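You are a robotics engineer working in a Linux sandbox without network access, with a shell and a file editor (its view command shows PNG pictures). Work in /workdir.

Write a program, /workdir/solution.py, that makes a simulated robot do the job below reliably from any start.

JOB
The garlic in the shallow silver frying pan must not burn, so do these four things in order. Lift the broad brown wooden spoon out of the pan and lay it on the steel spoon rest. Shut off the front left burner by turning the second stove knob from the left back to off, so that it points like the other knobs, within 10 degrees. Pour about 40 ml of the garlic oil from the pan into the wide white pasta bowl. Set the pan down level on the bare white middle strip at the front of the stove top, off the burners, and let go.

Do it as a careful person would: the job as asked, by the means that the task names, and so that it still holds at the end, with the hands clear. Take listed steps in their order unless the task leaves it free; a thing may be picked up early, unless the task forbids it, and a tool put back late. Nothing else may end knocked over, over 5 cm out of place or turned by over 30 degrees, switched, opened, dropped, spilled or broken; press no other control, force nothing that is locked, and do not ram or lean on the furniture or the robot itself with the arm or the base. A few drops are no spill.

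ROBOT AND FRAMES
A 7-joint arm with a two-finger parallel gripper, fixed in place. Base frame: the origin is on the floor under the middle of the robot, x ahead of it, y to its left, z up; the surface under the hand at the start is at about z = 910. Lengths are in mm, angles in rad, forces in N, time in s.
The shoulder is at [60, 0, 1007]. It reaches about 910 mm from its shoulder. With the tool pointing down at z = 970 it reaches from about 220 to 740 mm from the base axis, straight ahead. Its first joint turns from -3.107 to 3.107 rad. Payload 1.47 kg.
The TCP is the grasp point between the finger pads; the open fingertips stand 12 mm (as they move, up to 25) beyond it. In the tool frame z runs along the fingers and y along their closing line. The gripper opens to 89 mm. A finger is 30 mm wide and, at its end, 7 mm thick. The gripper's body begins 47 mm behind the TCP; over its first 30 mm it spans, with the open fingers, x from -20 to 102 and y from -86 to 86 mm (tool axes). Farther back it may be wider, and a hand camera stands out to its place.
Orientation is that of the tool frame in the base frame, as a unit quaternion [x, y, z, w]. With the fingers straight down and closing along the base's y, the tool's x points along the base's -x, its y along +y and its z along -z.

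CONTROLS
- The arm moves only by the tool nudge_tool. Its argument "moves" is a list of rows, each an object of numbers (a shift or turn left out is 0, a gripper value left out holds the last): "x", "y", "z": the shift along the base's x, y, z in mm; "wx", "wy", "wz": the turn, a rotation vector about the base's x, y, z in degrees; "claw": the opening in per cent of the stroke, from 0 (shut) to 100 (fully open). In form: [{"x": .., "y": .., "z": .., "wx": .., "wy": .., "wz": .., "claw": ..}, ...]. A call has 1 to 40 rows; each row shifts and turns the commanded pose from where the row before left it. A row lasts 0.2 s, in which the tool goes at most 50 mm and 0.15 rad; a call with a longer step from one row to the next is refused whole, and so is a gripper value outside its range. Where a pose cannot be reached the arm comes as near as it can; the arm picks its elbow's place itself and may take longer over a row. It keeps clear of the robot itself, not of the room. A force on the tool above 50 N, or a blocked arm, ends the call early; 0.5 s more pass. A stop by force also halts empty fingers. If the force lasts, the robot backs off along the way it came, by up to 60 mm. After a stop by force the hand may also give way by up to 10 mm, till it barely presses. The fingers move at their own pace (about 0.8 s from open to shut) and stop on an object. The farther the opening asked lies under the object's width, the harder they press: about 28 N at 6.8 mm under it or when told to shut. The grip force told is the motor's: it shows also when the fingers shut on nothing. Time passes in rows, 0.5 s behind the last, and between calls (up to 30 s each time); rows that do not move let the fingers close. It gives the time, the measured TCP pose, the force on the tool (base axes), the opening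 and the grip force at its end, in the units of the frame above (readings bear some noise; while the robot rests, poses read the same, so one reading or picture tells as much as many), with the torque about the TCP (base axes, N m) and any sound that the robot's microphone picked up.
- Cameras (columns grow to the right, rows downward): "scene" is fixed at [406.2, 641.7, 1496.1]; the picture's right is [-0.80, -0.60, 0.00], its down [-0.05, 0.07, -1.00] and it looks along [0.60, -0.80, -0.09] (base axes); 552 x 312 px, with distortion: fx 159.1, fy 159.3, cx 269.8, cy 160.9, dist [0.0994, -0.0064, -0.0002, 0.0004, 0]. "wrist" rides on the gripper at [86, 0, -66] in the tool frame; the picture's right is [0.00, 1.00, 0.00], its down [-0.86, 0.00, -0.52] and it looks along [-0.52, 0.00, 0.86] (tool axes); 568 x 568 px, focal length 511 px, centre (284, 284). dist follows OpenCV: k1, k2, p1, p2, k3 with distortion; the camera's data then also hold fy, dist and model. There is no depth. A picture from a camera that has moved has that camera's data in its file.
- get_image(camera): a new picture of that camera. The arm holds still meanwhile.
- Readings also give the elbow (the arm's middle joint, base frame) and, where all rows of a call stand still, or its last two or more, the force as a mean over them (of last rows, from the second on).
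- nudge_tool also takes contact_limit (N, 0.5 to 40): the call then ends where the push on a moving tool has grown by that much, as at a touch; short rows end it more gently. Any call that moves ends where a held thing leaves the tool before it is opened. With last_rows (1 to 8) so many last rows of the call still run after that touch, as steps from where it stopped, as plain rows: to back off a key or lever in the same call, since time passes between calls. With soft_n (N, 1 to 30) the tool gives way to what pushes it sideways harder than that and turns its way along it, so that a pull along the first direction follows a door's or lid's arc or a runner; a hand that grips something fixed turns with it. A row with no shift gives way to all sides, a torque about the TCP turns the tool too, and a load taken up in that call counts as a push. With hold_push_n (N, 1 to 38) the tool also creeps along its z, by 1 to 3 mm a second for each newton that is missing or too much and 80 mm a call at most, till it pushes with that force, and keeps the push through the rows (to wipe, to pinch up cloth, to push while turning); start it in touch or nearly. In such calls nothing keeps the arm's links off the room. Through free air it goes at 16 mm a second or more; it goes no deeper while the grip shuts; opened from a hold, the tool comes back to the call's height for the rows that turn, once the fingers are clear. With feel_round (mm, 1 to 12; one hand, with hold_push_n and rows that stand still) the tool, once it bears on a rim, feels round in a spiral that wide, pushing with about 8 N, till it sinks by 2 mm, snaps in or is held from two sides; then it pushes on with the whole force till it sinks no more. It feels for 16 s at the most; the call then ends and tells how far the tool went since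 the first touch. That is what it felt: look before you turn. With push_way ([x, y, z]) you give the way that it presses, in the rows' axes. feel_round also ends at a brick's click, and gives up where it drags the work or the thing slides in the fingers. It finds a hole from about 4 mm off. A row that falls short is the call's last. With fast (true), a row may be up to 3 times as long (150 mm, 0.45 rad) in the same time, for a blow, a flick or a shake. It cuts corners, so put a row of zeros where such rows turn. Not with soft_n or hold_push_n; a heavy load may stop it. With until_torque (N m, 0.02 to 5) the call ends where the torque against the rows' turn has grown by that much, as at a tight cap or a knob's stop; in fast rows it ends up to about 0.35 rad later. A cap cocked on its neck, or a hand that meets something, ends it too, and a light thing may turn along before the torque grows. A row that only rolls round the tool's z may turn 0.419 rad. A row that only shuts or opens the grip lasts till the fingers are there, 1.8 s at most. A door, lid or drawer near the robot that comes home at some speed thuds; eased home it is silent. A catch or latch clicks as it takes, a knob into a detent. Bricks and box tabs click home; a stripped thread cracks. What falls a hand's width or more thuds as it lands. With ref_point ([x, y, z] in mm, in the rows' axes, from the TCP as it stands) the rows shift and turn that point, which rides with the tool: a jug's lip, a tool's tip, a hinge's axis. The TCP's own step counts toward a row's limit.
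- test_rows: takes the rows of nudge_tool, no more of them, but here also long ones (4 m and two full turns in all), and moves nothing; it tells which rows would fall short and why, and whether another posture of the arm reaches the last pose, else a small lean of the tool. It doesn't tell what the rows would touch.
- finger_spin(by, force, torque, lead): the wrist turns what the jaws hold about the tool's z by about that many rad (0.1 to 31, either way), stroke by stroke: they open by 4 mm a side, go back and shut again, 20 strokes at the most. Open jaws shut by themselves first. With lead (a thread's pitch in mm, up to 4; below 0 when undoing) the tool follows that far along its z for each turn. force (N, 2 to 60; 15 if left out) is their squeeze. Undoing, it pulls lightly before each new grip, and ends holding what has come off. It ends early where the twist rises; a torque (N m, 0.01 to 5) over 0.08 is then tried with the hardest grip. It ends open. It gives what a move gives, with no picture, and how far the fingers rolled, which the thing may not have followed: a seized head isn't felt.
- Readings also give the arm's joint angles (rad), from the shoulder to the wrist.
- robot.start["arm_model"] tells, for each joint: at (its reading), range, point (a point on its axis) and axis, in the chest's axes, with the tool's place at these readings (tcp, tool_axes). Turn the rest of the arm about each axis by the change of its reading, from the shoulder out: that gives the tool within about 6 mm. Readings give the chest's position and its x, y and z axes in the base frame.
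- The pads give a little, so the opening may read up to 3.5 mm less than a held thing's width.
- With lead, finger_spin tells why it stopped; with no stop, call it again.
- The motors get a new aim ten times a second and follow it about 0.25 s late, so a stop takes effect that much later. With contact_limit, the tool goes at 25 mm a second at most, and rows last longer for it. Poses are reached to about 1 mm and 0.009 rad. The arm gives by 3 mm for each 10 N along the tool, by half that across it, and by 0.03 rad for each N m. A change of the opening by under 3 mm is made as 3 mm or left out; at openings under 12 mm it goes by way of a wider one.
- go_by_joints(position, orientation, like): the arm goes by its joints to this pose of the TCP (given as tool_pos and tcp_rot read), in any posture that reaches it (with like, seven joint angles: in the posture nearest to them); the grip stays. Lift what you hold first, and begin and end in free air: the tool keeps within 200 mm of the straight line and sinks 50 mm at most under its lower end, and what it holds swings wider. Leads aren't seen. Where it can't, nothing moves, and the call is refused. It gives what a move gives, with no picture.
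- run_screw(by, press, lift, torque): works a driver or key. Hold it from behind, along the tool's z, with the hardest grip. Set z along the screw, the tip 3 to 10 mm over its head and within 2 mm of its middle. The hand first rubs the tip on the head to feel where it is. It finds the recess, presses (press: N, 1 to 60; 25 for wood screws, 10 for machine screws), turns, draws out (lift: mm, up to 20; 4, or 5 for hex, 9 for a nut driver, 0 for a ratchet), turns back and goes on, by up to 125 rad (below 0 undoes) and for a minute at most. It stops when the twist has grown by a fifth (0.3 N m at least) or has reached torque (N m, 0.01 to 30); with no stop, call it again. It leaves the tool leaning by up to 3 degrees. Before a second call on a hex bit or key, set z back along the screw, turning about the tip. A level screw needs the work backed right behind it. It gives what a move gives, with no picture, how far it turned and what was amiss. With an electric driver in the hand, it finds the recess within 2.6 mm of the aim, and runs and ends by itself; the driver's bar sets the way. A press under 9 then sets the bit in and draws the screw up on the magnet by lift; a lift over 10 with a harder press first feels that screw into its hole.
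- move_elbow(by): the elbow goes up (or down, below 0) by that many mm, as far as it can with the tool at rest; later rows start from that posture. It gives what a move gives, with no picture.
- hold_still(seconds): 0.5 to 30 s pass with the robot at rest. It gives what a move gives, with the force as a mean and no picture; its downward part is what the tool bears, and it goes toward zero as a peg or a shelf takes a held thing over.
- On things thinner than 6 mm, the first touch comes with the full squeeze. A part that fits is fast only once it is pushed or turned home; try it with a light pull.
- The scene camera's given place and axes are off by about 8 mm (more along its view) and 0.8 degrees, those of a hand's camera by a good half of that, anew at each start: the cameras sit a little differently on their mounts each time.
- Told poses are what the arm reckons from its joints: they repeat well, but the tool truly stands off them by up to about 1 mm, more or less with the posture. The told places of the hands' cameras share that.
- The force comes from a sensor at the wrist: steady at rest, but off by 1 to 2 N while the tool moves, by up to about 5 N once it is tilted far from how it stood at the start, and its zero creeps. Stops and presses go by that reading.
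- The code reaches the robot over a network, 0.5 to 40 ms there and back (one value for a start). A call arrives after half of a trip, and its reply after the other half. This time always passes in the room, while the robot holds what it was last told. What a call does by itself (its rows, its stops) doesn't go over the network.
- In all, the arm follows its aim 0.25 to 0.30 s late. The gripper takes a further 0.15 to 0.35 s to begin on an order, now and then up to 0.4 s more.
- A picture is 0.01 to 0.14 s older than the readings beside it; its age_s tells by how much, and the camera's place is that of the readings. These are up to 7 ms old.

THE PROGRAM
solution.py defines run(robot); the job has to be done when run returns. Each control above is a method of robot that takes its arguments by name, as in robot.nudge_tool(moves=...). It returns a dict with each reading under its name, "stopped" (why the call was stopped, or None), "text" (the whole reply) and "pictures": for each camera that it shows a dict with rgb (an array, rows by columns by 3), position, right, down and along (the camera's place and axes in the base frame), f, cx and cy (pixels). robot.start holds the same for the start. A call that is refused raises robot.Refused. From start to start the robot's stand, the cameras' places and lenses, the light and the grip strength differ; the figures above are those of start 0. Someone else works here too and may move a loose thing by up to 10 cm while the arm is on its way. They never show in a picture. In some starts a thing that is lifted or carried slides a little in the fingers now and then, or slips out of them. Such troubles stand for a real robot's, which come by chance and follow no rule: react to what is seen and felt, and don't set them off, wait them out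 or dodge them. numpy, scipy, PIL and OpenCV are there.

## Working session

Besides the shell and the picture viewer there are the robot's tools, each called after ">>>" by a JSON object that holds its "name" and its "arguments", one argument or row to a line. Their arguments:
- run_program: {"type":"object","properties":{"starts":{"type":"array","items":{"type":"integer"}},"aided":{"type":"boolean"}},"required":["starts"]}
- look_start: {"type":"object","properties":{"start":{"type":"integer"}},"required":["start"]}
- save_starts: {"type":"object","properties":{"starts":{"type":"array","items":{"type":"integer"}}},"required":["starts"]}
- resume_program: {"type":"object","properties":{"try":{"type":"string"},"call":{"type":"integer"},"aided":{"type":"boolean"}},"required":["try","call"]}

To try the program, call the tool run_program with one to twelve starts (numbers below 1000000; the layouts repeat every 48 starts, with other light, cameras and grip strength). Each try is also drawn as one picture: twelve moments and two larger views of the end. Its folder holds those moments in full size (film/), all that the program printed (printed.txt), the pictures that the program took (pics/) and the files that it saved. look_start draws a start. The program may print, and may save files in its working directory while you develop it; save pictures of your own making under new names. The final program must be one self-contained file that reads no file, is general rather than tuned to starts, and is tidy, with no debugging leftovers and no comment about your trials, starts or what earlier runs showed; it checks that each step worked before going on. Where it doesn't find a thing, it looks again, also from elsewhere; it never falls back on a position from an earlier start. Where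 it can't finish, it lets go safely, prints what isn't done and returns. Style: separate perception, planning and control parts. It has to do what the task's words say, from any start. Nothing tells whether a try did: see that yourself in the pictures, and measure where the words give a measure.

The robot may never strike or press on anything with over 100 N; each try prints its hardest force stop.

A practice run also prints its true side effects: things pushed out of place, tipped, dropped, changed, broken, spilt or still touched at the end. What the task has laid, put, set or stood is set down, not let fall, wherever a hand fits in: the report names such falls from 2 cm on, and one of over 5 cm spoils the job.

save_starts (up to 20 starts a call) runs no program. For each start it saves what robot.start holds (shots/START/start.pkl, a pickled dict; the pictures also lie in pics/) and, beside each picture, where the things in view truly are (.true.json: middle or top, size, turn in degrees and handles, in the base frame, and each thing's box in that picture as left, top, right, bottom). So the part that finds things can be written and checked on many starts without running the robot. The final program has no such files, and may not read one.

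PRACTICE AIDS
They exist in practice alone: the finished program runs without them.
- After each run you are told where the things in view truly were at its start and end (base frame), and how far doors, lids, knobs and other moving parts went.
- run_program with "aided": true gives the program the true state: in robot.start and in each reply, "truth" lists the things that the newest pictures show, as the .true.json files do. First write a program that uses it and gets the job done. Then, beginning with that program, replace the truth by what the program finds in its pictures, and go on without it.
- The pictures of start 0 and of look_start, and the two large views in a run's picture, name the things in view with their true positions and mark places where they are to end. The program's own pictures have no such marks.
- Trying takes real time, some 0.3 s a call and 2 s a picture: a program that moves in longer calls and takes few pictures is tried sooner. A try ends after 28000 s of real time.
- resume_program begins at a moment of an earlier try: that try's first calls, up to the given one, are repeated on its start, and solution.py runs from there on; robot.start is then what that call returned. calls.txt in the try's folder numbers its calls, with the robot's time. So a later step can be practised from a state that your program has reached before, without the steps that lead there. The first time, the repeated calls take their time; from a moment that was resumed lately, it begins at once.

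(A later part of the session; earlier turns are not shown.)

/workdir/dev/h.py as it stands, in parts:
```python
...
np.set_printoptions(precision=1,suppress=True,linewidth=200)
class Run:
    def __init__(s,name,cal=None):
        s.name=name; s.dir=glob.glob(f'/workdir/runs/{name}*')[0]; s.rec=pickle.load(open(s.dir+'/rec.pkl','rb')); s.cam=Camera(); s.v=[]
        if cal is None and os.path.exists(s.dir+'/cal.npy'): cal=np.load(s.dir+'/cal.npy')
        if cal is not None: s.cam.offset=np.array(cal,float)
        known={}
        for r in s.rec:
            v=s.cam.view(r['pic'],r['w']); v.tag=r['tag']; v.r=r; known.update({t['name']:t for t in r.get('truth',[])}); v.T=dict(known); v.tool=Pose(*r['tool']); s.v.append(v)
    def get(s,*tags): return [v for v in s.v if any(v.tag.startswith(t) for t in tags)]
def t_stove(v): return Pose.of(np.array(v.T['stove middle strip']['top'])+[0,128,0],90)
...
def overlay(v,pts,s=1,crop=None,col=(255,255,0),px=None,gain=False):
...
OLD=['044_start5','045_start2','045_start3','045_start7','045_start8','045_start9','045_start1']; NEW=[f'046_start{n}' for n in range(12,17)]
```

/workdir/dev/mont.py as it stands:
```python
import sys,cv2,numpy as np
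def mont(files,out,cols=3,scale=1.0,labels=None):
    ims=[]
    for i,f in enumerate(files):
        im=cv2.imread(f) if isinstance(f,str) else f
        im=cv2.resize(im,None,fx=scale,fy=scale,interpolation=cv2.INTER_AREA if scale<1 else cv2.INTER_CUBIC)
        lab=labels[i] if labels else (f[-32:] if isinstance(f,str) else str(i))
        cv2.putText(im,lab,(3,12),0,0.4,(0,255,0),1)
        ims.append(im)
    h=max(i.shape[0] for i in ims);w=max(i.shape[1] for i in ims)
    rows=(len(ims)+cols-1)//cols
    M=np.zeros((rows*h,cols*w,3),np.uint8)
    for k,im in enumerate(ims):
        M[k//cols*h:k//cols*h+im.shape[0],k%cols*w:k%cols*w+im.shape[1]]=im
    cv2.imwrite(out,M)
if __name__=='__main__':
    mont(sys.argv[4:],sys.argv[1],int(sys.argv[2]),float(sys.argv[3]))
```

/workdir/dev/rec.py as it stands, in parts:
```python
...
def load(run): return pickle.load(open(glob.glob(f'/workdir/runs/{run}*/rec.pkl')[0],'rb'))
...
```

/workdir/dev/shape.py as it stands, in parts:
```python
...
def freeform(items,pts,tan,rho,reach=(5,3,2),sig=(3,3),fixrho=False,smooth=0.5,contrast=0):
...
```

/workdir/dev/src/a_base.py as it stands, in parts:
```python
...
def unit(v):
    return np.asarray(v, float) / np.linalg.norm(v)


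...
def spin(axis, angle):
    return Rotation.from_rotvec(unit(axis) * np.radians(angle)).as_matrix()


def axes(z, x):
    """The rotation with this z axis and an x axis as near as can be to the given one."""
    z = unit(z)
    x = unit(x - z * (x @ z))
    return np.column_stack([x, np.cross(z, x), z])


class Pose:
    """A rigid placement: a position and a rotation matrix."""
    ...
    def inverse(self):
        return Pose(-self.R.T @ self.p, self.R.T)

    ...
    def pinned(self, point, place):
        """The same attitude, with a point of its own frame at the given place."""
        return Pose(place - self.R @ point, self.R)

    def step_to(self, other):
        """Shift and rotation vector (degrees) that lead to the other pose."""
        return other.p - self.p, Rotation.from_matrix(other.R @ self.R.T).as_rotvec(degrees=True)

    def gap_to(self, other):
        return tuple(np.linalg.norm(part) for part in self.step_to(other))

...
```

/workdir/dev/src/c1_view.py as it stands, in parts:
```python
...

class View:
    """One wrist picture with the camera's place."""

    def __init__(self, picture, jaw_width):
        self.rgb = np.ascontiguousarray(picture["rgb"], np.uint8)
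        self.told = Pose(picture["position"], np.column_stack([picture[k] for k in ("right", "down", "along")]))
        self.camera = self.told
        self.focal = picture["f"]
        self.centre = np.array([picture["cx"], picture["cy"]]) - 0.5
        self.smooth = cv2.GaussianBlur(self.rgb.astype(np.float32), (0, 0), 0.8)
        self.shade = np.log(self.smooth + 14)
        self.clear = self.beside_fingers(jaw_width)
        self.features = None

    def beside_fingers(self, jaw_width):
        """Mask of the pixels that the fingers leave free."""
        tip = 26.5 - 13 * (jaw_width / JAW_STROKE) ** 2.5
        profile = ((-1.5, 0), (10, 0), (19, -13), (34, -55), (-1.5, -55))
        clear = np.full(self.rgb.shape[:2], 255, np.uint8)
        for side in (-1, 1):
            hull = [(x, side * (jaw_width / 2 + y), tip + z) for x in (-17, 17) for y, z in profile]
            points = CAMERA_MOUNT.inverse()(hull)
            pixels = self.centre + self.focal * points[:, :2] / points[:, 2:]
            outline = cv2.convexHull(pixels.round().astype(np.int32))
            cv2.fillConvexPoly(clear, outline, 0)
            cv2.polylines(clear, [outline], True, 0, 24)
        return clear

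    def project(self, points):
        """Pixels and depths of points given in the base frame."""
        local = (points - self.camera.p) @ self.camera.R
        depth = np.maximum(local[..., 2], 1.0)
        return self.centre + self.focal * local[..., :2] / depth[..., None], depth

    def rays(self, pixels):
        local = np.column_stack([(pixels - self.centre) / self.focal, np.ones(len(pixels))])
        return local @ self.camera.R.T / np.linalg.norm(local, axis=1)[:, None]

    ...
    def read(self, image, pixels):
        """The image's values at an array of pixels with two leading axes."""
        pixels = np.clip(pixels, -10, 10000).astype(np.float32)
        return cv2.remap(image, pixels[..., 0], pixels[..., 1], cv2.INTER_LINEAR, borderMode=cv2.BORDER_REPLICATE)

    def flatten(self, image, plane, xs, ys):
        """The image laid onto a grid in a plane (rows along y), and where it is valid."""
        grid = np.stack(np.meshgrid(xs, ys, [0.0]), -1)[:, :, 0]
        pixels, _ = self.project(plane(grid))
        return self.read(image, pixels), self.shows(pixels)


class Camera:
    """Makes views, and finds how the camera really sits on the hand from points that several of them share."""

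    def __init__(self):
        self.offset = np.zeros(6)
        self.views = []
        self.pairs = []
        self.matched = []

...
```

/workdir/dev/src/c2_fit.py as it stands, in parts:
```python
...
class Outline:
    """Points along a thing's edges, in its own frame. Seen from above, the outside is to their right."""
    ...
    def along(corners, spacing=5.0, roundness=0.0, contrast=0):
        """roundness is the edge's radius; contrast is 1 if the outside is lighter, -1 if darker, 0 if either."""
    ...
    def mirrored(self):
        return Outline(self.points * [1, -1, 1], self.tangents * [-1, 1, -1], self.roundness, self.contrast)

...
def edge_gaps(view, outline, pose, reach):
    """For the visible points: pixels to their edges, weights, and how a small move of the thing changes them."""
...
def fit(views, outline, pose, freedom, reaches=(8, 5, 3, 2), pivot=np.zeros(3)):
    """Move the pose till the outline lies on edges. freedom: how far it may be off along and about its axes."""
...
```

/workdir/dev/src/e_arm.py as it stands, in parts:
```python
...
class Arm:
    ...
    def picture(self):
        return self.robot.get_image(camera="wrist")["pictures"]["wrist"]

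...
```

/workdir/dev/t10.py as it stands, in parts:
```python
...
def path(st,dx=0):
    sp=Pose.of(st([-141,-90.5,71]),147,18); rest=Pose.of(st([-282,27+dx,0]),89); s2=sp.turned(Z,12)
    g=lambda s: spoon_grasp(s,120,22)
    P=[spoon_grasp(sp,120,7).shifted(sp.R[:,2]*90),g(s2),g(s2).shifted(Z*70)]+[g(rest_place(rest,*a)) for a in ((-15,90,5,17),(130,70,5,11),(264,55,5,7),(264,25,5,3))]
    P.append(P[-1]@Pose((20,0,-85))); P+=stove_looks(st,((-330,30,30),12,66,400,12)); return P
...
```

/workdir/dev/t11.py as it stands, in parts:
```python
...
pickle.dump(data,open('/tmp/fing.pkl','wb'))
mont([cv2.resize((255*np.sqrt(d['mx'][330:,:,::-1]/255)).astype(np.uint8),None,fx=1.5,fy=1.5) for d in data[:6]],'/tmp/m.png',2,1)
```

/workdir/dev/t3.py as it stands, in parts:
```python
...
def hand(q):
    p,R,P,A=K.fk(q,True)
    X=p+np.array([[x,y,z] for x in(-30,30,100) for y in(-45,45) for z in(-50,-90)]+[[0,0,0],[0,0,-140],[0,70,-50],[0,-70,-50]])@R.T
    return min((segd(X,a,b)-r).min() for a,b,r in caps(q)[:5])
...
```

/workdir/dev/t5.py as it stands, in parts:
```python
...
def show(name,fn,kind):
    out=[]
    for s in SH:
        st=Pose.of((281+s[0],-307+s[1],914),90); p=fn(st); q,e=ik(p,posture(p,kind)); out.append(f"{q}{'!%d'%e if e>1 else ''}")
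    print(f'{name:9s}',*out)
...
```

```bash
cd /workdir/dev; python3 - <<'E'
s=open('src/c1_view.py').read()
a=s.index('class View'); b=s.index('    def project')
s=s[:a]+'''class View:
    """One wrist picture, with the places of the camera and the hand."""

    def __init__(self, picture, tool, jaw_width, seat):
        self.picture, self.tool, self.jaw_width = picture, tool, jaw_width
        self.rgb = np.ascontiguousarray(picture["rgb"], np.uint8)
        self.told = Pose(picture["position"], np.column_stack([picture[k] for k in ("right", "down", "along")]))
        self.camera = self.told @ seat
        self.focal = picture["f"]
        self.centre = np.array([picture["cx"], picture["cy"]]) - 0.5
        self.smooth = cv2.GaussianBlur(self.rgb.astype(np.float32), (0, 0), 0.8)
        self.clear = self.beside_fingers()

    def beside_fingers(self):
        """Mask of the pixels that the fingers leave free."""
        tip = 25 - 13 * (self.jaw_width / JAW_STROKE) ** 2.5
        profile = ((-1.0, 0), (8, 0), (19, -13), (34, -55), (-1.0, -55))
        clear = np.full(self.rgb.shape[:2], 255, np.uint8)
        for side in (-1, 1):
            hull = [(x, side * (self.jaw_width / 2 + y), tip + z) for x in (-15, 16) for y, z in profile]
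            outline = cv2.convexHull(self.project(self.tool(hull))[0].round().astype(np.int32))
            cv2.fillConvexPoly(clear, outline, 0)
            cv2.polylines(clear, [outline], True, 0, 10)
        return clear

'''+s[b:]
s=s[:s.index('class Camera')]
open('src/c1_view.py','w').write(s)
open('src/c25_cal.py','w').write('''# ======================================================================== perception: the camera's seat on the hand

def shared_points(views):
    """For pairs of views that look the same way: the pixels of the spots that both show."""
    features = []
    for view in views:
        grey = (255 * np.sqrt(cv2.cvtColor(view.rgb, cv2.COLOR_RGB2GRAY) / 255)).astype(np.uint8)
        spots, marks = cv2.SIFT_create(900, contrastThreshold=0.015).detectAndCompute(grey, view.clear)
        if len(spots) > 2:
            features.append((view, np.array([spot.pt for spot in spots]) - 0.25, marks))
    pairs = []
    for (a, in_a, marks_a), (b, in_b, marks_b) in itertools.combinations(features, 2):
        if a.told.gap_to(b.told)[0] > 30 and a.told.R[:, 2] @ b.told.R[:, 2] > 0.65:
            good = [best for best, second in cv2.BFMatcher().knnMatch(marks_a, marks_b, k=2)
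                    if best.distance < 0.75 * second.distance]
            pairs.append((a, b, in_a[[m.queryIdx for m in good]], in_b[[m.trainIdx for m in good]]))
    return pairs


def ray_misses(a, b, in_a, in_b):
    """By how many pixels the rays of matched spots pass each other."""
    base = unit(b.camera.p - a.camera.p)
    from_a, from_b = np.cross(a.rays(in_a), base), np.cross(b.rays(in_b), base)
    return a.focal * (from_a * b.rays(in_b)).sum(1) / np.sqrt((from_a ** 2 + from_b ** 2).sum(1))


def camera_seat(views):
    """How the camera really sits: shifted so that the open fingers fit, turned so that the views agree."""
    pairs = shared_points(views)
    first = views[0]
    brightest = dict(first.picture, rgb=np.max([view.rgb for view in views], axis=0))
    fingers = View(brightest, first.tool, first.jaw_width, Pose())
    fingers.clear[:] = 255
    pivot = CAMERA_MOUNT.inverse()(np.zeros(3))

    def seat(shift, turn):
        pose = Pose(R=Rotation.from_rotvec(turn / 1000).as_matrix()).pinned(pivot, pivot + shift)
        for view in views + [fingers]:
            view.camera = view.told @ pose
        return pose

    def misses(turn, shift, pairs):
        seat(shift, turn)
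        return np.concatenate([ray_misses(*pair) for pair in pairs] + [turn / 20])

    shift, turn = np.zeros(3), np.zeros(3)
    for bound, reaches in ((16.0, (60, 40, 20, 10, 5, 3)), (4.0, (8, 4, 2)), (2.0, (4, 2))):
        seen = fit([fingers], FINGERS, first.tool, (12, 12, 12, 0, 0, 0), reaches)
        shift = shift - (seen.p - first.tool.p) @ first.told.R
        seat(shift, turn)
        near = [np.abs(ray_misses(*pair)) < bound for pair in pairs]
        kept = [(a, b, in_a[keep], in_b[keep]) for (a, b, in_a, in_b), keep in zip(pairs, near)]
        turn = least_squares(misses, turn, args=(shift, kept), loss="cauchy", f_scale=bound / 6).x
    return seat(shift, turn)


''')
open('src/c22_outlines.py','w').write('''FINGERS = (Outline.along([(-14, 44.4, 8), (-14, 44.4, -7)], 1.5, contrast=1)
           + Outline.along([(11, 44.4, 10.5), (-11, 44.4, 10.5)], 1.5, contrast=1)
           + Outline.along([(15, 51, 11), (15, 47.5, 11)], 1, contrast=1)).mirrored()


''')
s=open('src/c2_fit.py').read()
s=s.replace('''        return Outline(self.points * [1, -1, 1],''','''        """This outline together with its mirror image in y."""
        return self + Outline(self.points * [1, -1, 1],''')
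open('src/c20_fit.py','w').write(s)
import os; os.remove('src/c2_fit.py')
s=open('h.py').read()
a=s.index('class Run'); b=s.index('    def get')
s=s[:a]+'''class Run:
    def __init__(s,name,recal=False):
        s.name=name; s.dir=glob.glob(f'/workdir/runs/{name}*')[0]; s.rec=pickle.load(open(s.dir+'/rec.pkl','rb')); s.v=[]
        if recal or not os.path.exists(s.dir+'/seat.pkl'):
            seat=camera_seat([View(r['pic'],Pose(*r['tool']),r['w'],Pose()) for r in s.rec if r['tag'][:4] in('scan','surv')]); pickle.dump((seat.p,seat.R),open(s.dir+'/seat.pkl','wb'))
        s.seat=Pose(*pickle.load(open(s.dir+'/seat.pkl','rb'))); known={}
        for r in s.rec:
            v=View(r['pic'],Pose(*r['tool']),r['w'],s.seat); v.tag=r['tag']; v.r=r; known.update({t['name']:t for t in r.get('truth',[])}); v.T=dict(known); s.v.append(v)
'''+s[b:]
open('h.py','w').write(s)
E
cat > t12.py <<'E'
from h import *
for n in NEW+OLD:
    t=time.time(); R=Run(n,True); V=R.get('scan','survey'); f=View(dict(V[0].picture,rgb=np.max([v.rgb for v in V],0)),V[0].tool,89,R.seat); f.clear[:]=255
    g,w,_=edge_gaps(f,FINGERS,f.tool,3); m=np.concatenate([ray_misses(*p) for p in shared_points(V)])
    print(n,R.seat.p,Rotation.from_matrix(R.seat.R).as_rotvec()*1000,'fing %.2f'%np.sqrt((g**2).mean()),'n',(abs(m)<1.5).sum(),'med %.2f'%np.median(abs(m[abs(m)<1.5])),round(time.time()-t,1), (V[0].tool.inverse()@V[0].told).p,(V[3].tool.inverse()@V[3].told).p)
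E
python3 t12.py
```

```text
046_start12 [ 4.7 -1.   3.6] [  2.5   0.5 -10.7] fing 0.20 n 1026 med 0.19 1.3 [ 87.   -0.9 -67. ] [ 86.8  -0.5 -66.4]
046_start13 [-1.4  2.5 -9.9] [  4.6   7.1 -10.4] fing 0.25 n 564 med 0.21 1.2 [ 86.6   0.5 -67.1] [ 86.7   0.6 -67.2]
046_start14 [2.5 4.7 3.8] [9.3 2.8 3. ] fing 0.23 n 946 med 0.13 1.1 [ 86.7  -1.  -67.3] [ 87.   -0.7 -66.8]
046_start15 [-1.3 -1.9 -6.4] [-10.7  11.2   0.8] fing 1.40 n 793 med 0.21 1.2 [ 86.6  -0.2 -66.7] [ 86.8  -0.3 -67.2]
046_start16 [-1.5 -3.8  3.7] [ 0.3  0.4 -2.2] fing 0.55 n 884 med 0.21 1.2 [ 86.7   0.8 -67.4] [ 86.8   0.7 -66.8]
044_start5 [-4.9  2.3 -2.4] [-6.   1.5  3.1] fing 0.36 n 811 med 0.30 1.3 [ 86.3  -0.9 -66.9] [ 87.3   0.3 -66.3]
045_start2 [ 3.7 -1.1 -6.2] [ 11.7  -1.  -11. ] fing 1.37 n 871 med 0.23 1.2 [ 87.1   0.2 -66.1] [ 87.7   0.1 -66.3]
045_start3 [-1.4 -0.9  2.3] [-2.8  3.3 -0.9] fing 0.48 n 916 med 0.25 1.2 [ 87.2   0.6 -66.4] [ 87.8   0.  -66.2]
045_start7 [-5.3  4.6  3.5] [-2.6 -5.  -2.5] fing 0.23 n 583 med 0.18 1.2 [ 87.2   0.5 -66.3] [ 87.6  -0.3 -66.4]
045_start8 [-3.  -2.3 -2.2] [ 9.7  2.7 -4.6] fing 0.55 n 1018 med 0.24 1.2 [ 87.3   0.3 -66.1] [ 87.5   0.3 -66.3]
045_start9 [-0.1 -0.4  3.3] [-2.6 -4.1 -1.9] fing 0.56 n 1196 med 0.26 1.2 [ 87.    0.  -67.1] [ 87.    0.9 -66.8]
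045_start1 [ 0.8 -0.5  4. ] [ 8.4 11.1  0.6] fing 0.84 n 734 med 0.21 1.2 [ 87.1  -0.6 -67. ] [ 86.7  -0.3 -67.3]
```

```bash
cd /workdir/dev; cat > t12.py <<'E'
from h import *
np.set_printoptions(precision=2)
ims=[]
for n in NEW+OLD:
    R=Run(n); M=[v.tool.inverse()@v.told for v in R.v]; P=np.array([m.p for m in M]); W=np.array([CAMERA_MOUNT.step_to(m)[1] for m in M])
    print(n,np.median(P,0),P.std(0),np.median(W,0),W.std(0),P[0])
    if n in('046_start15','045_start2'):
        V=R.get('scan','survey'); f=View(dict(V[0].picture,rgb=np.max([v.rgb for v in V],0)),V[0].tool,89,R.seat); ims.append(overlay(f,[f.tool(FINGERS.points)],3,(0,340,568,568),gain=True)); f.clear[:]=255; print(edge_gaps(f,FINGERS,f.tool,4)[0].round(1))
mont(ims,'/tmp/m.png',1,0.9)
E
python3 t12.py
```

```text
046_start12 [ 87.13   0.07 -66.76] [0.38 0.57 0.28] [-0.   -0.05  0.  ] [0.06 0.04 0.06] [ 86.     0.44 -66.9 ]
046_start13 [ 86.4    0.66 -66.83] [0.34 0.43 0.47] [ 0.07 -0.04  0.06] [0.05 0.06 0.06] [ 86.8    0.28 -67.1 ]
046_start14 [ 87.04   0.05 -66.84] [0.36 0.61 0.27] [-0.05  0.    0.02] [0.05 0.06 0.06] [ 85.7   0.4 -67.3]
046_start15 [ 86.81   0.05 -66.88] [0.31 0.49 0.24] [-0.09 -0.05 -0.03] [0.06 0.06 0.06] [ 86.2   0.4 -67.2]
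[ 0.1  0.1  0.2  0.3  0.3  0.2  0.2  0.3  0.4  0.8 -0.1 -0.3 -0.3 -0.2 -0.4 -0.4 -0.2 -0.4 -0.5 -0.4 -0.7 -0.5 -0.5 -0.8 -0.6  0.9  0.8  0.7  0.8 -2.7 -2.9 -3.1 -3.3 -3.4 -3.4 -3.5 -3.7 -4.  -4.
  0.9  0.6  0.6  0.5  0.5  0.5  0.4  0.2  0.3  0.3  0.2  0.   0.  -0.1 -0.4 -4.  -3.  -4.2  0.8]
046_start16 [ 86.48   0.8  -66.76] [0.38 0.4  0.5 ] [ 0.05 -0.03 -0.01] [0.05 0.05 0.05] [ 87.3    0.09 -67.3 ]
044_start5 [ 87.13   0.37 -66.05] [0.32 0.42 0.31] [0.1  0.06 0.04] [0.06 0.06 0.06] [ 86.26  -0.95 -66.77]
045_start2 [ 87.01   0.57 -66.09] [0.41 0.32 0.45] [-0.09 -0.02  0.04] [0.07 0.09 0.06] [ 86.74  -0.63 -66.75]
[-0.7 -0.4 -0.5 -0.5 -0.5 -0.5 -0.5 -0.5 -0.4 -0.4  0.7  0.9  0.8  0.6  0.5  0.4  0.2  0.4  0.4  0.4  0.3  0.1  0.  -0.  -0.1 -0.5 -0.5 -0.6 -0.6  2.6  2.6  2.9  3.   2.8  3.1  3.3  3.2  3.2  3.4
 -0.9 -0.8 -0.8 -0.5 -0.1 -0.3 -0.4 -0.1 -0.2 -0.4  0.   0.   0.1  0.4  0.3 -4.2  2.8 -0.8  0.1]
045_start3 [ 87.4    0.55 -66.04] [0.34 0.46 0.39] [-0.01 -0.02  0.04] [0.06 0.06 0.04] [ 86.43  -0.64 -67.03]
045_start7 [ 87.41   0.43 -66.08] [0.39 0.52 0.32] [ 0.03 -0.01  0.11] [0.08 0.07 0.05] [ 86.1  -0.8 -66.9]
045_start8 [ 87.12   0.48 -66.02] [0.34 0.32 0.34] [-0.03  0.   -0.02] [0.05 0.04 0.05] [ 86.7   -0.57 -66.7 ]
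045_start9 [ 86.49   0.68 -66.55] [0.43 0.35 0.46] [ 0.05 -0.03  0.01] [0.05 0.05 0.05] [ 86.9    0.41 -67.  ]
045_start1 [ 86.87  -0.25 -67.08] [0.34 0.62 0.22] [ 0.05  0.06 -0.01] [0.06 0.06 0.06] [ 86.3    0.56 -67.  ]
```

View /tmp/m.png

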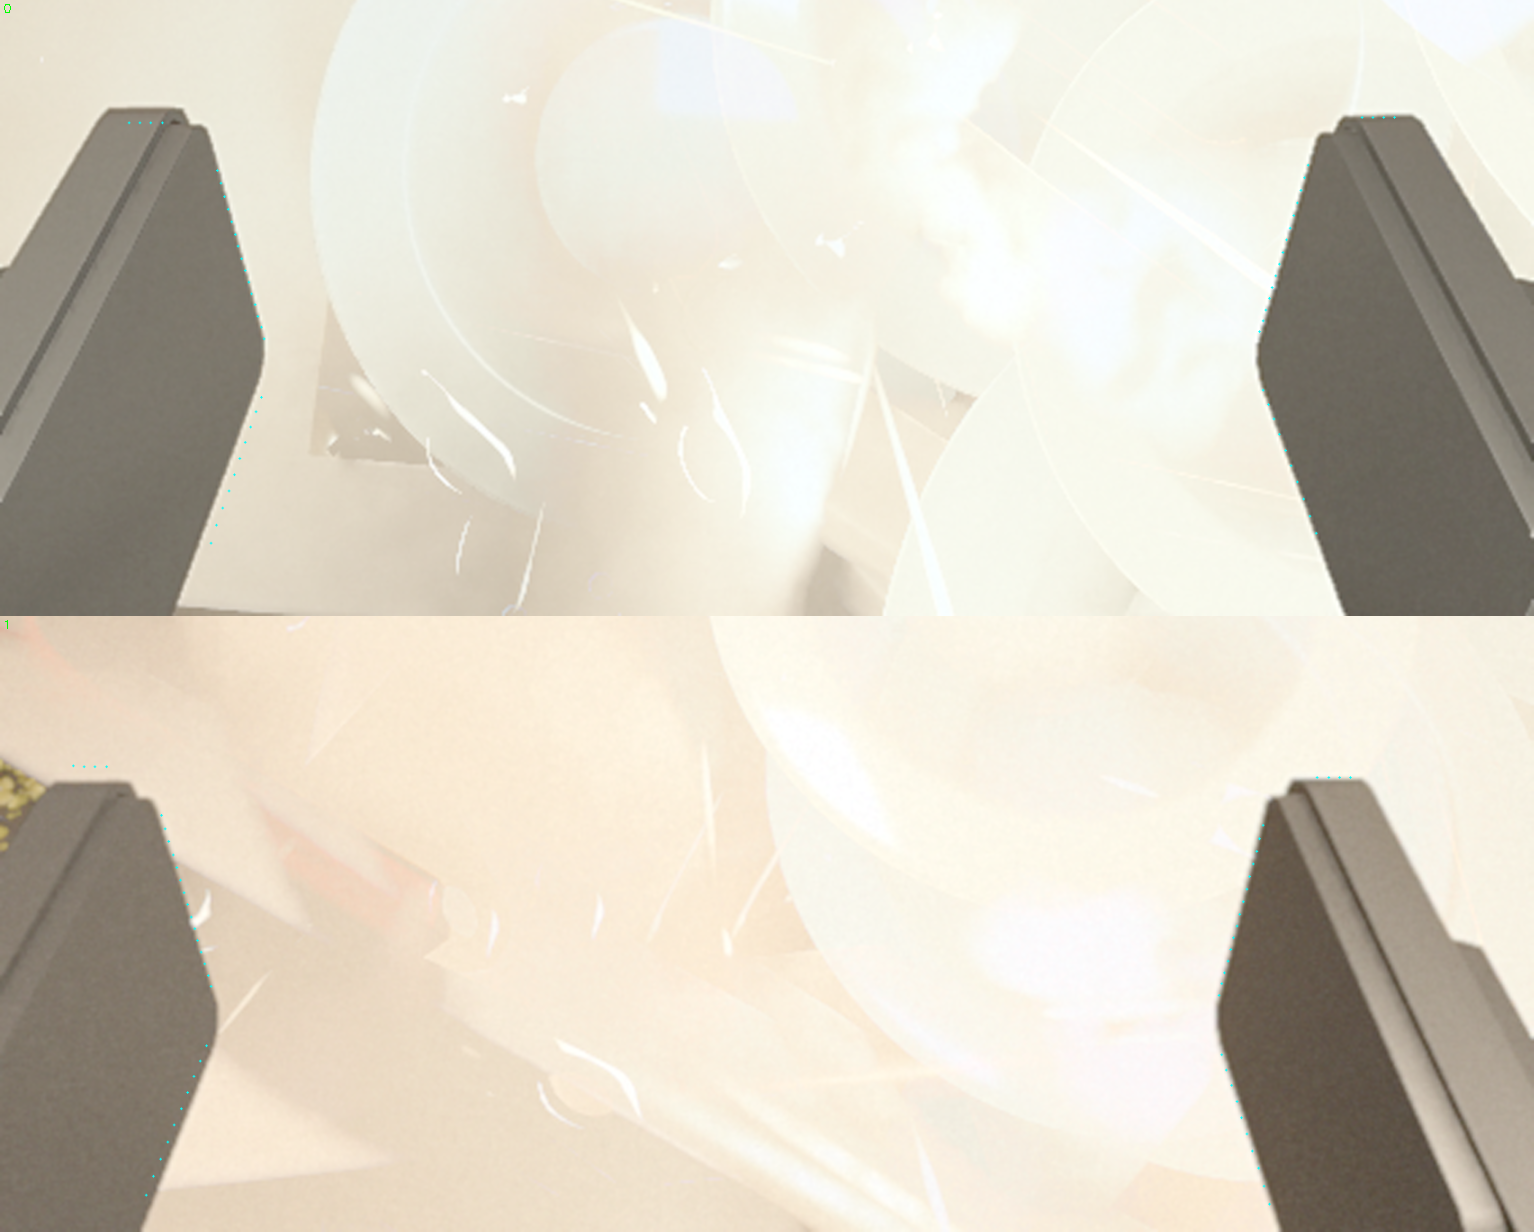

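```bash
cd /workdir/dev; cat > t12.py <<'E'
from h import *
np.set_printoptions(precision=2)
for n in NEW+OLD:
    R=Run(n); V=R.get('scan','survey'); f=View(dict(V[0].picture,rgb=np.max([v.rgb for v in V],0)),V[0].tool,89,R.seat); f.clear[:]=255
    p=fit([f],FINGERS,f.tool,(12,12,12,3,3,3),(10,8,5,3,2,2)); g,w,_=edge_gaps(f,FINGERS,p,3); d=f.tool.inverse()@p; s,r=Pose().step_to(d)
    pairs=shared_points(V); near=[abs(ray_misses(*q))<3 for q in pairs]; kept=[(a,b,x[k],y[k]) for (a,b,x,y),k in zip(pairs,near)]
    def res(o):
        S=Pose(o[:3],Rotation.from_rotvec(o[3:]/1000).as_matrix())
        for v in V: v.camera=v.told@S
        return np.concatenate([ray_misses(*q) for q in kept])
    cam=f.tool@p.inverse()@f.camera; S=f.told.inverse()@cam; o1=np.r_[S.p,Rotation.from_matrix(S.R).as_rotvec()*1000]
    o0=np.r_[R.seat.p,Rotation.from_matrix(R.seat.R).as_rotvec()*1000]
    o2=least_squares(res,o0,loss='cauchy',f_scale=.4).x
    c=lambda o: round(float(np.log1p((res(o)/.4)**2).mean()),3)
    print(n,'fing %.2f'%np.sqrt((g**2).mean()),'\n  cur',o0,c(o0),' fing',o1,c(o1),' sift',o2,c(o2))
E
python3 t12.py
```

```text
046_start12 fing 0.17 
  cur [  4.73  -1.04   3.56   2.5    0.48 -10.72] 0.513  fing [  4.22  -0.63   3.35   6.85   4.21 -11.74] 0.877  sift [  3.26  -4.26   2.47  -1.     3.23 -11.33] 0.418
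046_start13 fing 0.11 
  cur [ -1.4    2.52  -9.88   4.63   7.08 -10.38] 0.68  fing [-0.94  2.76 -9.98  6.61  4.47 -8.46] 0.789  sift [ -3.24   3.91 -11.7    6.93  10.98 -12.14] 0.471
046_start14 fing 0.12 
  cur [2.54 4.74 3.78 9.29 2.82 3.05] 0.467  fing [2.69 4.81 3.77 9.93 1.35 2.07] 0.503  sift [1.87 4.94 3.66 9.87 4.06 2.46] 0.465
046_start15 fing 0.10 
  cur [ -1.26  -1.88  -6.4  -10.74  11.21   0.79] 0.743  fing [-0.33  0.05 -6.37  0.04  2.44 -8.28] 1.322  sift [-0.57  6.   -2.74 -1.57  9.78 -0.19] 0.608
046_start16 fing 0.15 
  cur [-1.53 -3.78  3.74  0.28  0.37 -2.23] 0.714  fing [-0.81 -3.79  3.62  1.33 -3.91  2.23] 1.009  sift [ 1.69 -1.48  3.33  1.55 -4.15  2.87] 0.467
044_start5 fing 0.12 
  cur [-4.92  2.28 -2.39 -5.98  1.5   3.06] 0.822  fing [-4.62  2.29 -2.37 -6.62 -1.2   1.16] 1.068  sift [-7.05  3.48 -1.95 -3.8   5.52  1.02] 0.718
045_start2 fing 0.22 
  cur [  3.66  -1.13  -6.2   11.7   -1.01 -11.02] 0.952  fing [ 4.37 -2.17 -6.46  7.82 -3.76 -0.19] 1.643  sift [ 4.17 -9.4  -9.75 -1.04  0.15 -2.33] 0.688
045_start3 fing 0.45 
  cur [-1.42 -0.9   2.32 -2.81  3.26 -0.93] 0.648  fing [-1.39 -0.92  2.39 -3.5   2.69 -2.2 ] 0.682  sift [ 0.39  0.39  2.38 -1.27  0.65 -0.64] 0.438
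045_start7 fing 0.10 
  cur [-5.3   4.57  3.47 -2.59 -4.99 -2.52] 0.662  fing [-5.18  4.34  3.54 -4.84 -6.24 -3.62] 0.863  sift [-4.68  2.88  3.8  -5.82 -6.01 -1.78] 0.595
045_start8 fing 0.43 
  cur [-2.96 -2.33 -2.24  9.75  2.66 -4.61] 0.755  fing [-2.82 -1.95 -2.32 12.55  0.98 -6.76] 0.926  sift [-1.49 -2.83 -2.01  9.04  0.38 -3.55] 0.731
045_start9 fing 0.44 
  cur [-0.11 -0.39  3.33 -2.65 -4.06 -1.91] 0.704  fing [-0.52  0.05  3.18  1.15 -1.94 -5.37] 1.075  sift [-2.54  0.82  2.05 -0.73 -0.21 -3.08] 0.503
045_start1 fing 0.40 
  cur [ 0.77 -0.51  4.02  8.36 11.09  0.63] 0.732  fing [ 0.85 -0.91  3.85  7.57 11.16  4.78] 1.076  sift [-0.84  2.32  4.12 12.22 12.61  0.62] 0.482
```

```bash
cd /workdir/dev; sed -i 's/(12, 12, 12, 0, 0, 0)/(12, 12, 12, 1, 0, 0)/' src/c25_cal.py; cat > t12.py <<'E'
from h import *
from shape import *
np.set_printoptions(precision=1)
Rs=[Run(n,True) for n in NEW+OLD]
for R in Rs: print(R.name,R.seat.p,Rotation.from_matrix(R.seat.R).as_rotvec()*1000)
# mosaic of the stove top
xs=np.arange(-620,40,1.); ys=np.arange(-430,430,1.); S=[]
for R in Rs[:5]:
  for v in R.get('scan','survey','end','bowl0x','pan0','pan1','laid2')+[v for v in R.v if v.tag=='bowl']:
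    im,ok=v.flatten(v.rgb.astype(np.float32),t_stove(v),xs,ys); im[~ok]=np.nan; S.append(im/np.percentile(v.rgb,85,axis=(0,1))*200)
M=np.nan_to_num(np.nanpercentile(np.array(S[::2]),60,axis=0)).clip(0,255).astype(np.uint8)[...,::-1].transpose(1,0,2).copy()
M=cv2.resize(M,None,fx=1.6,fy=1.6)
for y in range(-400,401,50): cv2.putText(M,str(y),(int((y+430)*1.6)-10,M.shape[0]-5),0,0.4,(0,255,0)); cv2.line(M,(int((y+430.5)*1.6),M.shape[0]-60),(int((y+430.5)*1.6),M.shape[0]-20),(0,255,0))
for x in range(-600,1,50): cv2.putText(M,str(x),(0,int((x+620)*1.6)),0,0.4,(0,255,0)); cv2.line(M,(30,int((x+620.5)*1.6)),(70,int((x+620.5)*1.6)),(0,255,0))
cv2.imwrite('/tmp/m.png',M)
E
python3 t12.py 2>&1 | grep -v Warn
```

```text
  return fnb._ureduce(a,
046_start12 [ 4.7 -1.   3.6] [  2.5   0.5 -10.7]
046_start13 [-1.5  2.5 -9.9] [  4.7   7.2 -10.4]
046_start14 [2.6 4.7 3.8] [9.3 2.7 3.1]
046_start15 [-0.7 -1.  -6. ] [-9.8 10.   0.6]
046_start16 [-1.7 -3.9  3.7] [ 0.2  0.6 -2.5]
044_start5 [-4.8  2.4 -2.4] [-5.9  1.3  3.1]
045_start2 [ 3.2 -1.9 -6.6] [ 10.6  -0.2 -10.6]
045_start3 [-1.4 -0.9  2.4] [-2.8  3.2 -0.9]
045_start7 [-5.2  4.6  3.5] [-2.6 -5.1 -2.5]
045_start8 [-2.8 -2.2 -2.2] [ 9.9  2.5 -4.5]
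045_start9 [-0.  -0.3  3.3] [-2.6 -4.2 -1.9]
045_start1 [ 0.5 -0.9  3.8] [ 7.9 11.5  0.5]
```

View /tmp/m.png

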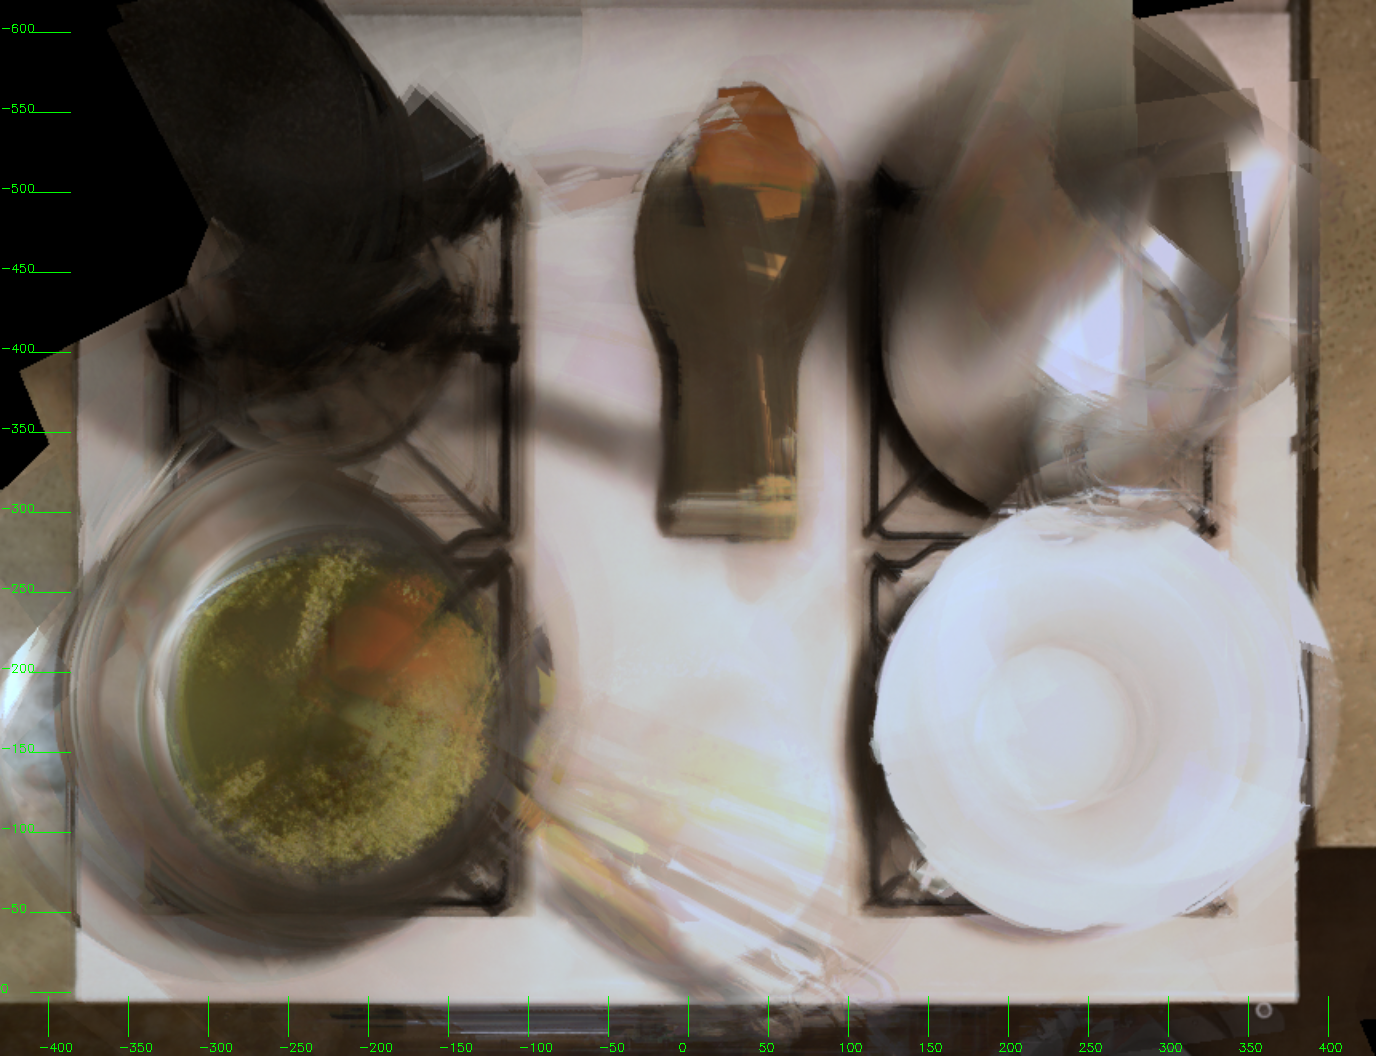

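```bash
cd /workdir/dev; cat > t13.py <<'E'
from h import *
from shape import *
Rs=[Run(n) for n in NEW+OLD[:6]]
def items(tags,f): return [(v,f(v)) for R in Rs for v in R.v if any(v.tag==t or (t[-1]=='*' and v.tag.startswith(t[:-1])) for t in tags)]
def ref(name,it,corners,rho=0,contrast=0,k=3,sp=5,**kw):
    O=Outline.along(corners,sp); P,r,s=freeform(it,O.points,O.tangents,rho,contrast=contrast,**kw)
    print(name,'rho %.1f sup %.2f'%(r,s),' '.join('(%.1f,%.1f,%.1f)'%tuple(p) for p in P[::k])); return P
if __name__=='__main__':
    it=items(('scan*','survey*','pan0','pan1','bowl'),t_stove)
    kw=dict(smooth=0.05,fixrho=True,k=12)
    ref('front',it,[(5,-375,0),(5,375,0)],0,-1,**dict(kw,k=30))
    ref('right',it,[(0,381,0),(-330,381,0)],0,-1,**kw)
    ref('left',it,[(-330,-381,0),(0,-381,0)],0,-1,**kw)
    ref('gr',it,[(-480,112,0),(-60,112,0)],0,1,**kw)
    ref('gl',it,[(-60,-112,0),(-480,-112,0)],0,1,**kw)
    ref('grf',it,[(-50,120,0),(-50,320,0)],0,1,**kw)
    ref('glf',it,[(-50,-320,0),(-50,-120,0)],0,1,**kw)
    it=items(('scan*','survey*'),t_rest)
    st=[(12,39,26),(40,39,28),(80,38,26),(120,44,21),(140,54,20),(160,58,20),(185,59,20),(210,51,20),(230,36,20),(241,15,20),(243,0,20)]
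    ref('restR',it,[(-s,w,z) for s,w,z in st],0,1,sig=(4,8)); ref('restL',it,[(-s,-w,z) for s,w,z in st[::-1]],0,1,sig=(4,8))
    ref('curl',it,[(-15,-36,16),(-15,36,16)],15,1,smooth=0.05,sig=(6,6))
    it=items(('scan*','survey*','prespoon'),t_spoon)
    ref('spoonR',it,[(-150,-20,0),(-120,-28,0),(-90,-26,0),(-60,-16,0),(-30,-9,0),(0,-9,0),(140,-10.5,0)],1,0,sig=(5,6),reach=(8,5,3,2))
    ref('spoonL',it,[(140,10.5,0),(0,9,0),(-30,9,0),(-60,22,0),(-90,37,0),(-120,40,0),(-145,28,0)],1,0,sig=(5,6),reach=(8,5,3,2))
    ref('butt',it,[(143,-10,0),(150,-6,0),(152.5,0,0),(150,6,0),(143,10,0)],1,0,sig=(5,6),sp=2,k=2,smooth=1)
E
python3 t13.py
```

```text
front rho 0.0 sup 0.55 (5.3,-372.5,-0.5) (6.4,-222.5,-0.1) (6.4,-72.5,-0.7) (6.7,77.5,-0.8) (6.6,227.5,-0.1)
right rho -0.0 sup 0.38 (-2.5,379.9,-0.3) (-62.5,379.6,-0.7) (-122.5,379.1,-1.0) (-182.5,379.7,-0.7) (-242.5,380.5,-0.2) (-302.5,380.6,0.1)
left rho 0.0 sup 0.27 (-327.5,-381.6,0.2) (-267.5,-381.5,0.3) (-207.5,-381.8,0.4) (-147.5,-381.9,0.3) (-87.5,-381.9,0.3) (-27.5,-381.9,0.5)
gr rho -0.0 sup 0.33 (-477.5,112.0,1.2) (-417.5,112.7,0.1) (-357.5,113.5,-0.8) (-297.5,113.3,-0.9) (-237.5,112.9,-0.6) (-177.5,111.7,-0.4) (-117.5,111.4,-0.3)
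gl rho -0.0 sup 0.32 (-62.5,-112.0,0.2) (-122.5,-112.2,-0.2) (-182.5,-112.2,-0.3) (-242.5,-111.8,-0.3) (-302.5,-111.8,-0.5) (-362.5,-111.7,-1.2) (-422.5,-111.3,-1.4)
grf rho 0.0 sup 0.37 (-47.8,122.5,0.8) (-47.9,182.5,0.2) (-47.8,242.5,-0.1) (-47.6,302.5,-0.4)
glf rho 0.0 sup 0.39 (-48.9,-317.5,0.5) (-48.9,-257.5,0.6) (-48.5,-197.5,0.9) (-48.2,-137.5,1.3)
restR rho 0.4 sup 0.42 (-14.3,39.6,29.5) (-29.4,39.0,29.8) (-44.7,38.8,29.6) (-59.8,38.8,28.3) (-74.9,38.6,27.5) (-90.0,38.8,26.1) (-104.9,40.5,24.6) (-119.7,43.3,23.1) (-133.3,49.8,22.3) (-147.3,54.1,21.7) (-162.0,56.4,21.1) (-177.0,57.9,20.5) (-192.0,57.7,20.4) (-206.7,54.1,20.7) (-220.0,46.1,21.3) (-231.2,35.5,22.0) (-238.0,21.9,22.3) (-242.3,7.5,22.4)
restL rho 0.3 sup 0.33 (-242.6,-2.5,22.8) (-240.0,-17.3,22.4) (-233.7,-31.0,22.0) (-223.4,-42.1,21.0) (-210.9,-50.7,20.0) (-196.5,-55.5,19.2) (-182.0,-58.1,18.3) (-166.9,-58.0,17.8) (-151.7,-57.4,17.6) (-137.1,-53.0,17.7) (-123.9,-45.7,18.3) (-109.0,-42.9,19.6) (-94.2,-40.5,21.4) (-79.6,-38.1,23.6) (-64.7,-38.2,25.5) (-49.6,-37.6,27.5) (-34.5,-37.3,28.9) (-19.3,-38.5,29.3)
curl rho 17.9 sup 0.54 (-16.7,-33.4,10.5) (-16.6,-18.0,10.6) (-16.6,-2.6,10.7) (-16.5,12.9,10.8) (-16.4,28.3,10.9)
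spoonR rho 0.1 sup 0.54 (-148.1,-22.4,4.7) (-133.9,-27.4,4.4) (-118.7,-28.0,3.3) (-103.9,-25.5,1.6) (-89.2,-24.9,0.2) (-74.9,-20.7,-0.2) (-60.5,-16.8,0.2) (-45.8,-14.1,1.2) (-31.3,-11.1,2.2) (-16.7,-9.7,2.6) (-1.8,-8.8,2.3) (13.1,-9.0,1.7) (28.1,-9.3,1.3) (43.0,-9.4,1.1) (57.9,-9.8,1.3) (72.8,-10.7,1.6) (87.7,-11.0,1.7) (102.7,-11.2,1.5) (117.6,-11.2,1.3) (132.5,-11.5,1.1)
spoonL rho 3.1 sup 0.44 (137.5,7.5,1.8) (122.6,7.3,1.8) (107.6,7.2,1.9) (92.7,7.1,2.0) (77.7,7.0,2.1) (62.8,7.0,2.2) (47.8,7.1,2.3) (32.8,7.3,2.1) (17.9,7.3,1.9) (2.9,7.6,2.2) (-12.0,9.7,2.9) (-27.0,12.4,3.6) (-39.2,17.9,3.8) (-52.5,24.8,3.2) (-65.4,31.7,2.3) (-79.6,36.8,2.1) (-95.4,38.5,2.5) (-110.5,38.2,2.9) (-123.5,35.0,2.8) (-136.1,26.8,2.7)
butt rho 1.9 sup 0.50 (143.6,-9.1,1.1) (147.1,-7.3,0.5) (149.7,-5.0,-0.4) (151.2,-1.5,-1.3) (150.6,1.3,-1.3) (149.1,4.7,-0.3) (146.7,6.7,0.8) (143.5,9.0,1.8)
```

```bash
cd /workdir/dev; cat > t14.py <<'E'
from t13 import *
it=items(('scan*','survey*','prespoon'),t_spoon)
kw=dict(sig=(5,4),reach=(6,4,3,2),fixrho=True)
ref('spoonR',it,[(-145,-22,4),(-134,-25.5,4),(-119,-26,3),(-90,-23,1),(-60,-15,1),(-30,-9,2),(0,-7,2),(140,-9.5,1.5)],2,0,k=4,**kw)
ref('spoonL',it,[(140,8.5,2),(30,8.3,2),(0,9,2),(-27,13.5,3),(-52,26,3),(-80,38,2),(-110,39,3),(-124,36,3),(-134,29,3)],2,0,k=4,**kw)
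ref('tip',it,[(-134,29,3),(-143,14,3),(-149,-5,3),(-149,-17,4)],2,0,k=2,smooth=1,**kw)
top=items(('scan*','survey*','pan0','pan1','bowl','prespoon'),t_pan); side=items(('prepan*','pan_in'),t_pan)
st=[(140,6,43),(160,5.5,50),(187,6.5,58.5),(225,7.5,67),(270,8.3,75.5),(295,8.3,79.5),(320,8,82)]
for nm,it in (('top',top),('both',top+side*3)):
    ref('hR '+nm,it,[(u,-w,z) for u,w,z in st],4,0,sig=(3,3),reach=(6,4,3,2),k=4); ref('hL '+nm,it,[(u,w,z) for u,w,z in st[::-1]],4,0,sig=(3,3),reach=(6,4,3,2),k=4)
ref('htip',top,[(320,-10,82),(328,-7,83),(331,0,83.5),(328,7,83),(320,10,82)],2,0,sp=2,k=2,smooth=1,fixrho=True)
def ring(name,it,r,z,rho,contrast=0):
    O=Outline.ring(r,z,12); P,rr,s=freeform(it,O.points,O.tangents,rho,contrast=contrast,smooth=0.1,sig=(3,3)); print(name,'rho %.1f sup %.2f'%(rr,s),'c',P.mean(0),'r',np.hypot(*(P-P.mean(0))[:,:2].T)[::6],'z',P[::6,2])
ring('pan',top,133.3,44.2,2); it=items(('scan*','survey*','bowl','end*'),t_bowl); ring('bowl',it,113,44,1,-1); ring('bowl in',it,83.5,41,0); ring('bowl floor',it,49,6,0)
E
python3 t14.py
```

```text
spoonR rho 2.0 sup 0.57 (-142.4,-22.1,4.1) (-123.3,-26.3,3.6) (-103.7,-23.4,1.7) (-84.2,-21.0,0.3) (-65.0,-15.7,0.3) (-45.6,-11.7,1.2) (-26.0,-8.4,2.4) (-6.2,-7.2,2.7) (13.6,-7.0,2.2) (33.4,-7.4,1.6) (53.3,-7.6,1.5) (73.1,-8.1,1.6) (92.9,-8.2,1.6) (112.7,-9.1,1.4) (132.6,-9.2,1.2)
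spoonL rho 2.0 sup 0.51 (137.5,8.7,1.8) (117.3,8.4,2.0) (97.1,8.3,2.1) (77.0,8.2,2.2) (56.8,8.2,2.5) (36.6,8.5,2.5) (16.5,8.5,2.0) (-3.7,9.3,2.0) (-23.2,15.0,2.7) (-39.7,25.4,2.9) (-58.6,33.2,2.7) (-78.3,38.5,2.3) (-98.7,39.1,3.1) (-118.5,36.5,4.1)
tip rho 2.0 sup 0.43 (-136.0,27.3,3.7) (-141.4,19.0,4.1) (-145.3,9.7,4.2) (-147.1,-0.1,3.8) (-149.7,-9.5,4.4)
hR top rho 3.4 sup 0.60 (141.6,-3.8,45.8) (160.6,-4.2,52.5) (179.6,-4.8,58.5) (199.0,-6.0,64.0) (218.2,-7.3,69.5) (237.9,-8.3,73.6) (257.6,-8.5,76.7) (277.4,-8.6,79.7) (297.5,-8.6,81.3) (317.5,-8.6,81.6)
hL top rho 3.3 sup 0.52 (317.5,7.9,82.3) (297.5,8.6,81.8) (277.3,8.5,80.3) (257.6,9.0,76.6) (238.1,9.1,72.2) (218.5,8.3,68.1) (199.1,6.8,63.5) (179.7,5.9,58.2) (160.7,4.7,51.9) (142.1,5.0,44.5)
hR both rho 5.1 sup 0.42 (141.8,-2.0,45.1) (160.8,-3.0,52.0) (179.7,-3.2,58.4) (199.3,-4.4,63.0) (218.8,-6.3,66.8) (238.3,-6.6,71.5) (257.7,-6.7,76.1) (277.5,-6.9,79.4) (297.4,-7.0,82.0) (317.4,-7.2,82.7)
hL both rho 2.7 sup 0.41 (317.5,8.4,81.8) (297.4,9.4,82.3) (277.3,9.5,80.4) (257.8,9.9,75.4) (238.4,9.9,70.5) (218.8,9.0,66.4) (199.2,7.6,62.9) (179.7,6.6,58.0) (160.8,5.3,51.8) (141.9,5.6,45.0)
htip rho 2.0 sup 0.53 (320.9,-9.7,82.4) (325.1,-9.1,82.3) (329.2,-7.0,82.4) (330.9,-3.2,82.8) (330.5,0.9,83.3) (329.0,4.7,83.4) (326.6,7.5,83.1) (322.7,8.4,82.2)
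pan rho 2.2 sup 0.49 c [-0.1  0.6 45.5] r [133.2 133.6 133.8 133.9 133.7 133.7 133.6 132.7 132.5 133.1 133.1 132.9] z [47.6 47.  46.2 45.2 44.5 44.4 44.5 44.9 45.3 45.6 45.7 45.7]
bowl rho 2.2 sup 0.49 c [-0.5 -0.3 45. ] r [112.  112.3 112.6 113.3 113.4 113.3 113.4 113.7 113.5 112.7] z [45.8 45.5 45.1 44.9 44.7 44.6 44.7 44.8 45.  45.1]
bowl in rho 1.1 sup 0.03 c [ 0.2  0.2 41. ] r [83.9 83.9 83.7 83.3 83.2 83.5 83.5 83.4] z [41.2 41.1 41.  40.9 40.8 40.9 40.9 41. ]
bowl floor rho 0.6 sup 0.39 c [-0.2 -0.2  6.2] r [48.6 48.9 49.3 49.3 49. ] z [6.4 6.4 6.3 6.1 5.7]
```

```bash
cd /workdir/dev; cat > t15.py <<'E'
from t13 import *
def t_knob(v,ang=None):
    t=v.T['front left burner knob']; st=t_stove(v); a=t['now'] if ang is None else ang
    return Pose(st([0,-204,-76]),axes(st.R[:,0],spin(st.R[:,0],a)@Z))
if __name__=='__main__':
  ims=[]; g=np.arange(-35,35,0.2)
  for R in (Rs[0],Rs[3]):
    for v in R.get('knob'):
        for z in (0,22) if v.tag in('knob2','knob3') else (10,):
            im,_=v.flatten((255*(v.smooth/255)**0.55).astype(np.uint8),t_knob(v)@Pose((0,0,z)),g,g); im=im[::-1,:,::-1].copy()
            for k in range(-30,31,10): cv2.circle(im,(175+5*k,175),1,(0,255,0),-1); cv2.circle(im,(175,175+5*k),1,(0,255,0),-1)
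            ims.append(im)
  mont(ims,'/tmp/m.png',6,0.9)
  it=items(('knob1','knob2','knob3'),t_knob)
  O=Outline.ring(21,0,6); P,rr,s=freeform(it,O.points,O.tangents,0,contrast=1,smooth=0.1,sig=(3,6),reach=(8,5,3,2),fixrho=True); print(s,P.mean(0),np.hypot(*(P-P.mean(0))[:,:2].T)[::3],P[::3,2])
E
python3 t15.py
```

```text
0.34279618 [ 0.1 -0.1 -2.1] [21.  20.5 20.2 20.3 20.5 20.5 20.4 20.3] [-0.4 -0.9 -1.4 -1.9 -2.4 -2.9 -3.3 -3.8]
```

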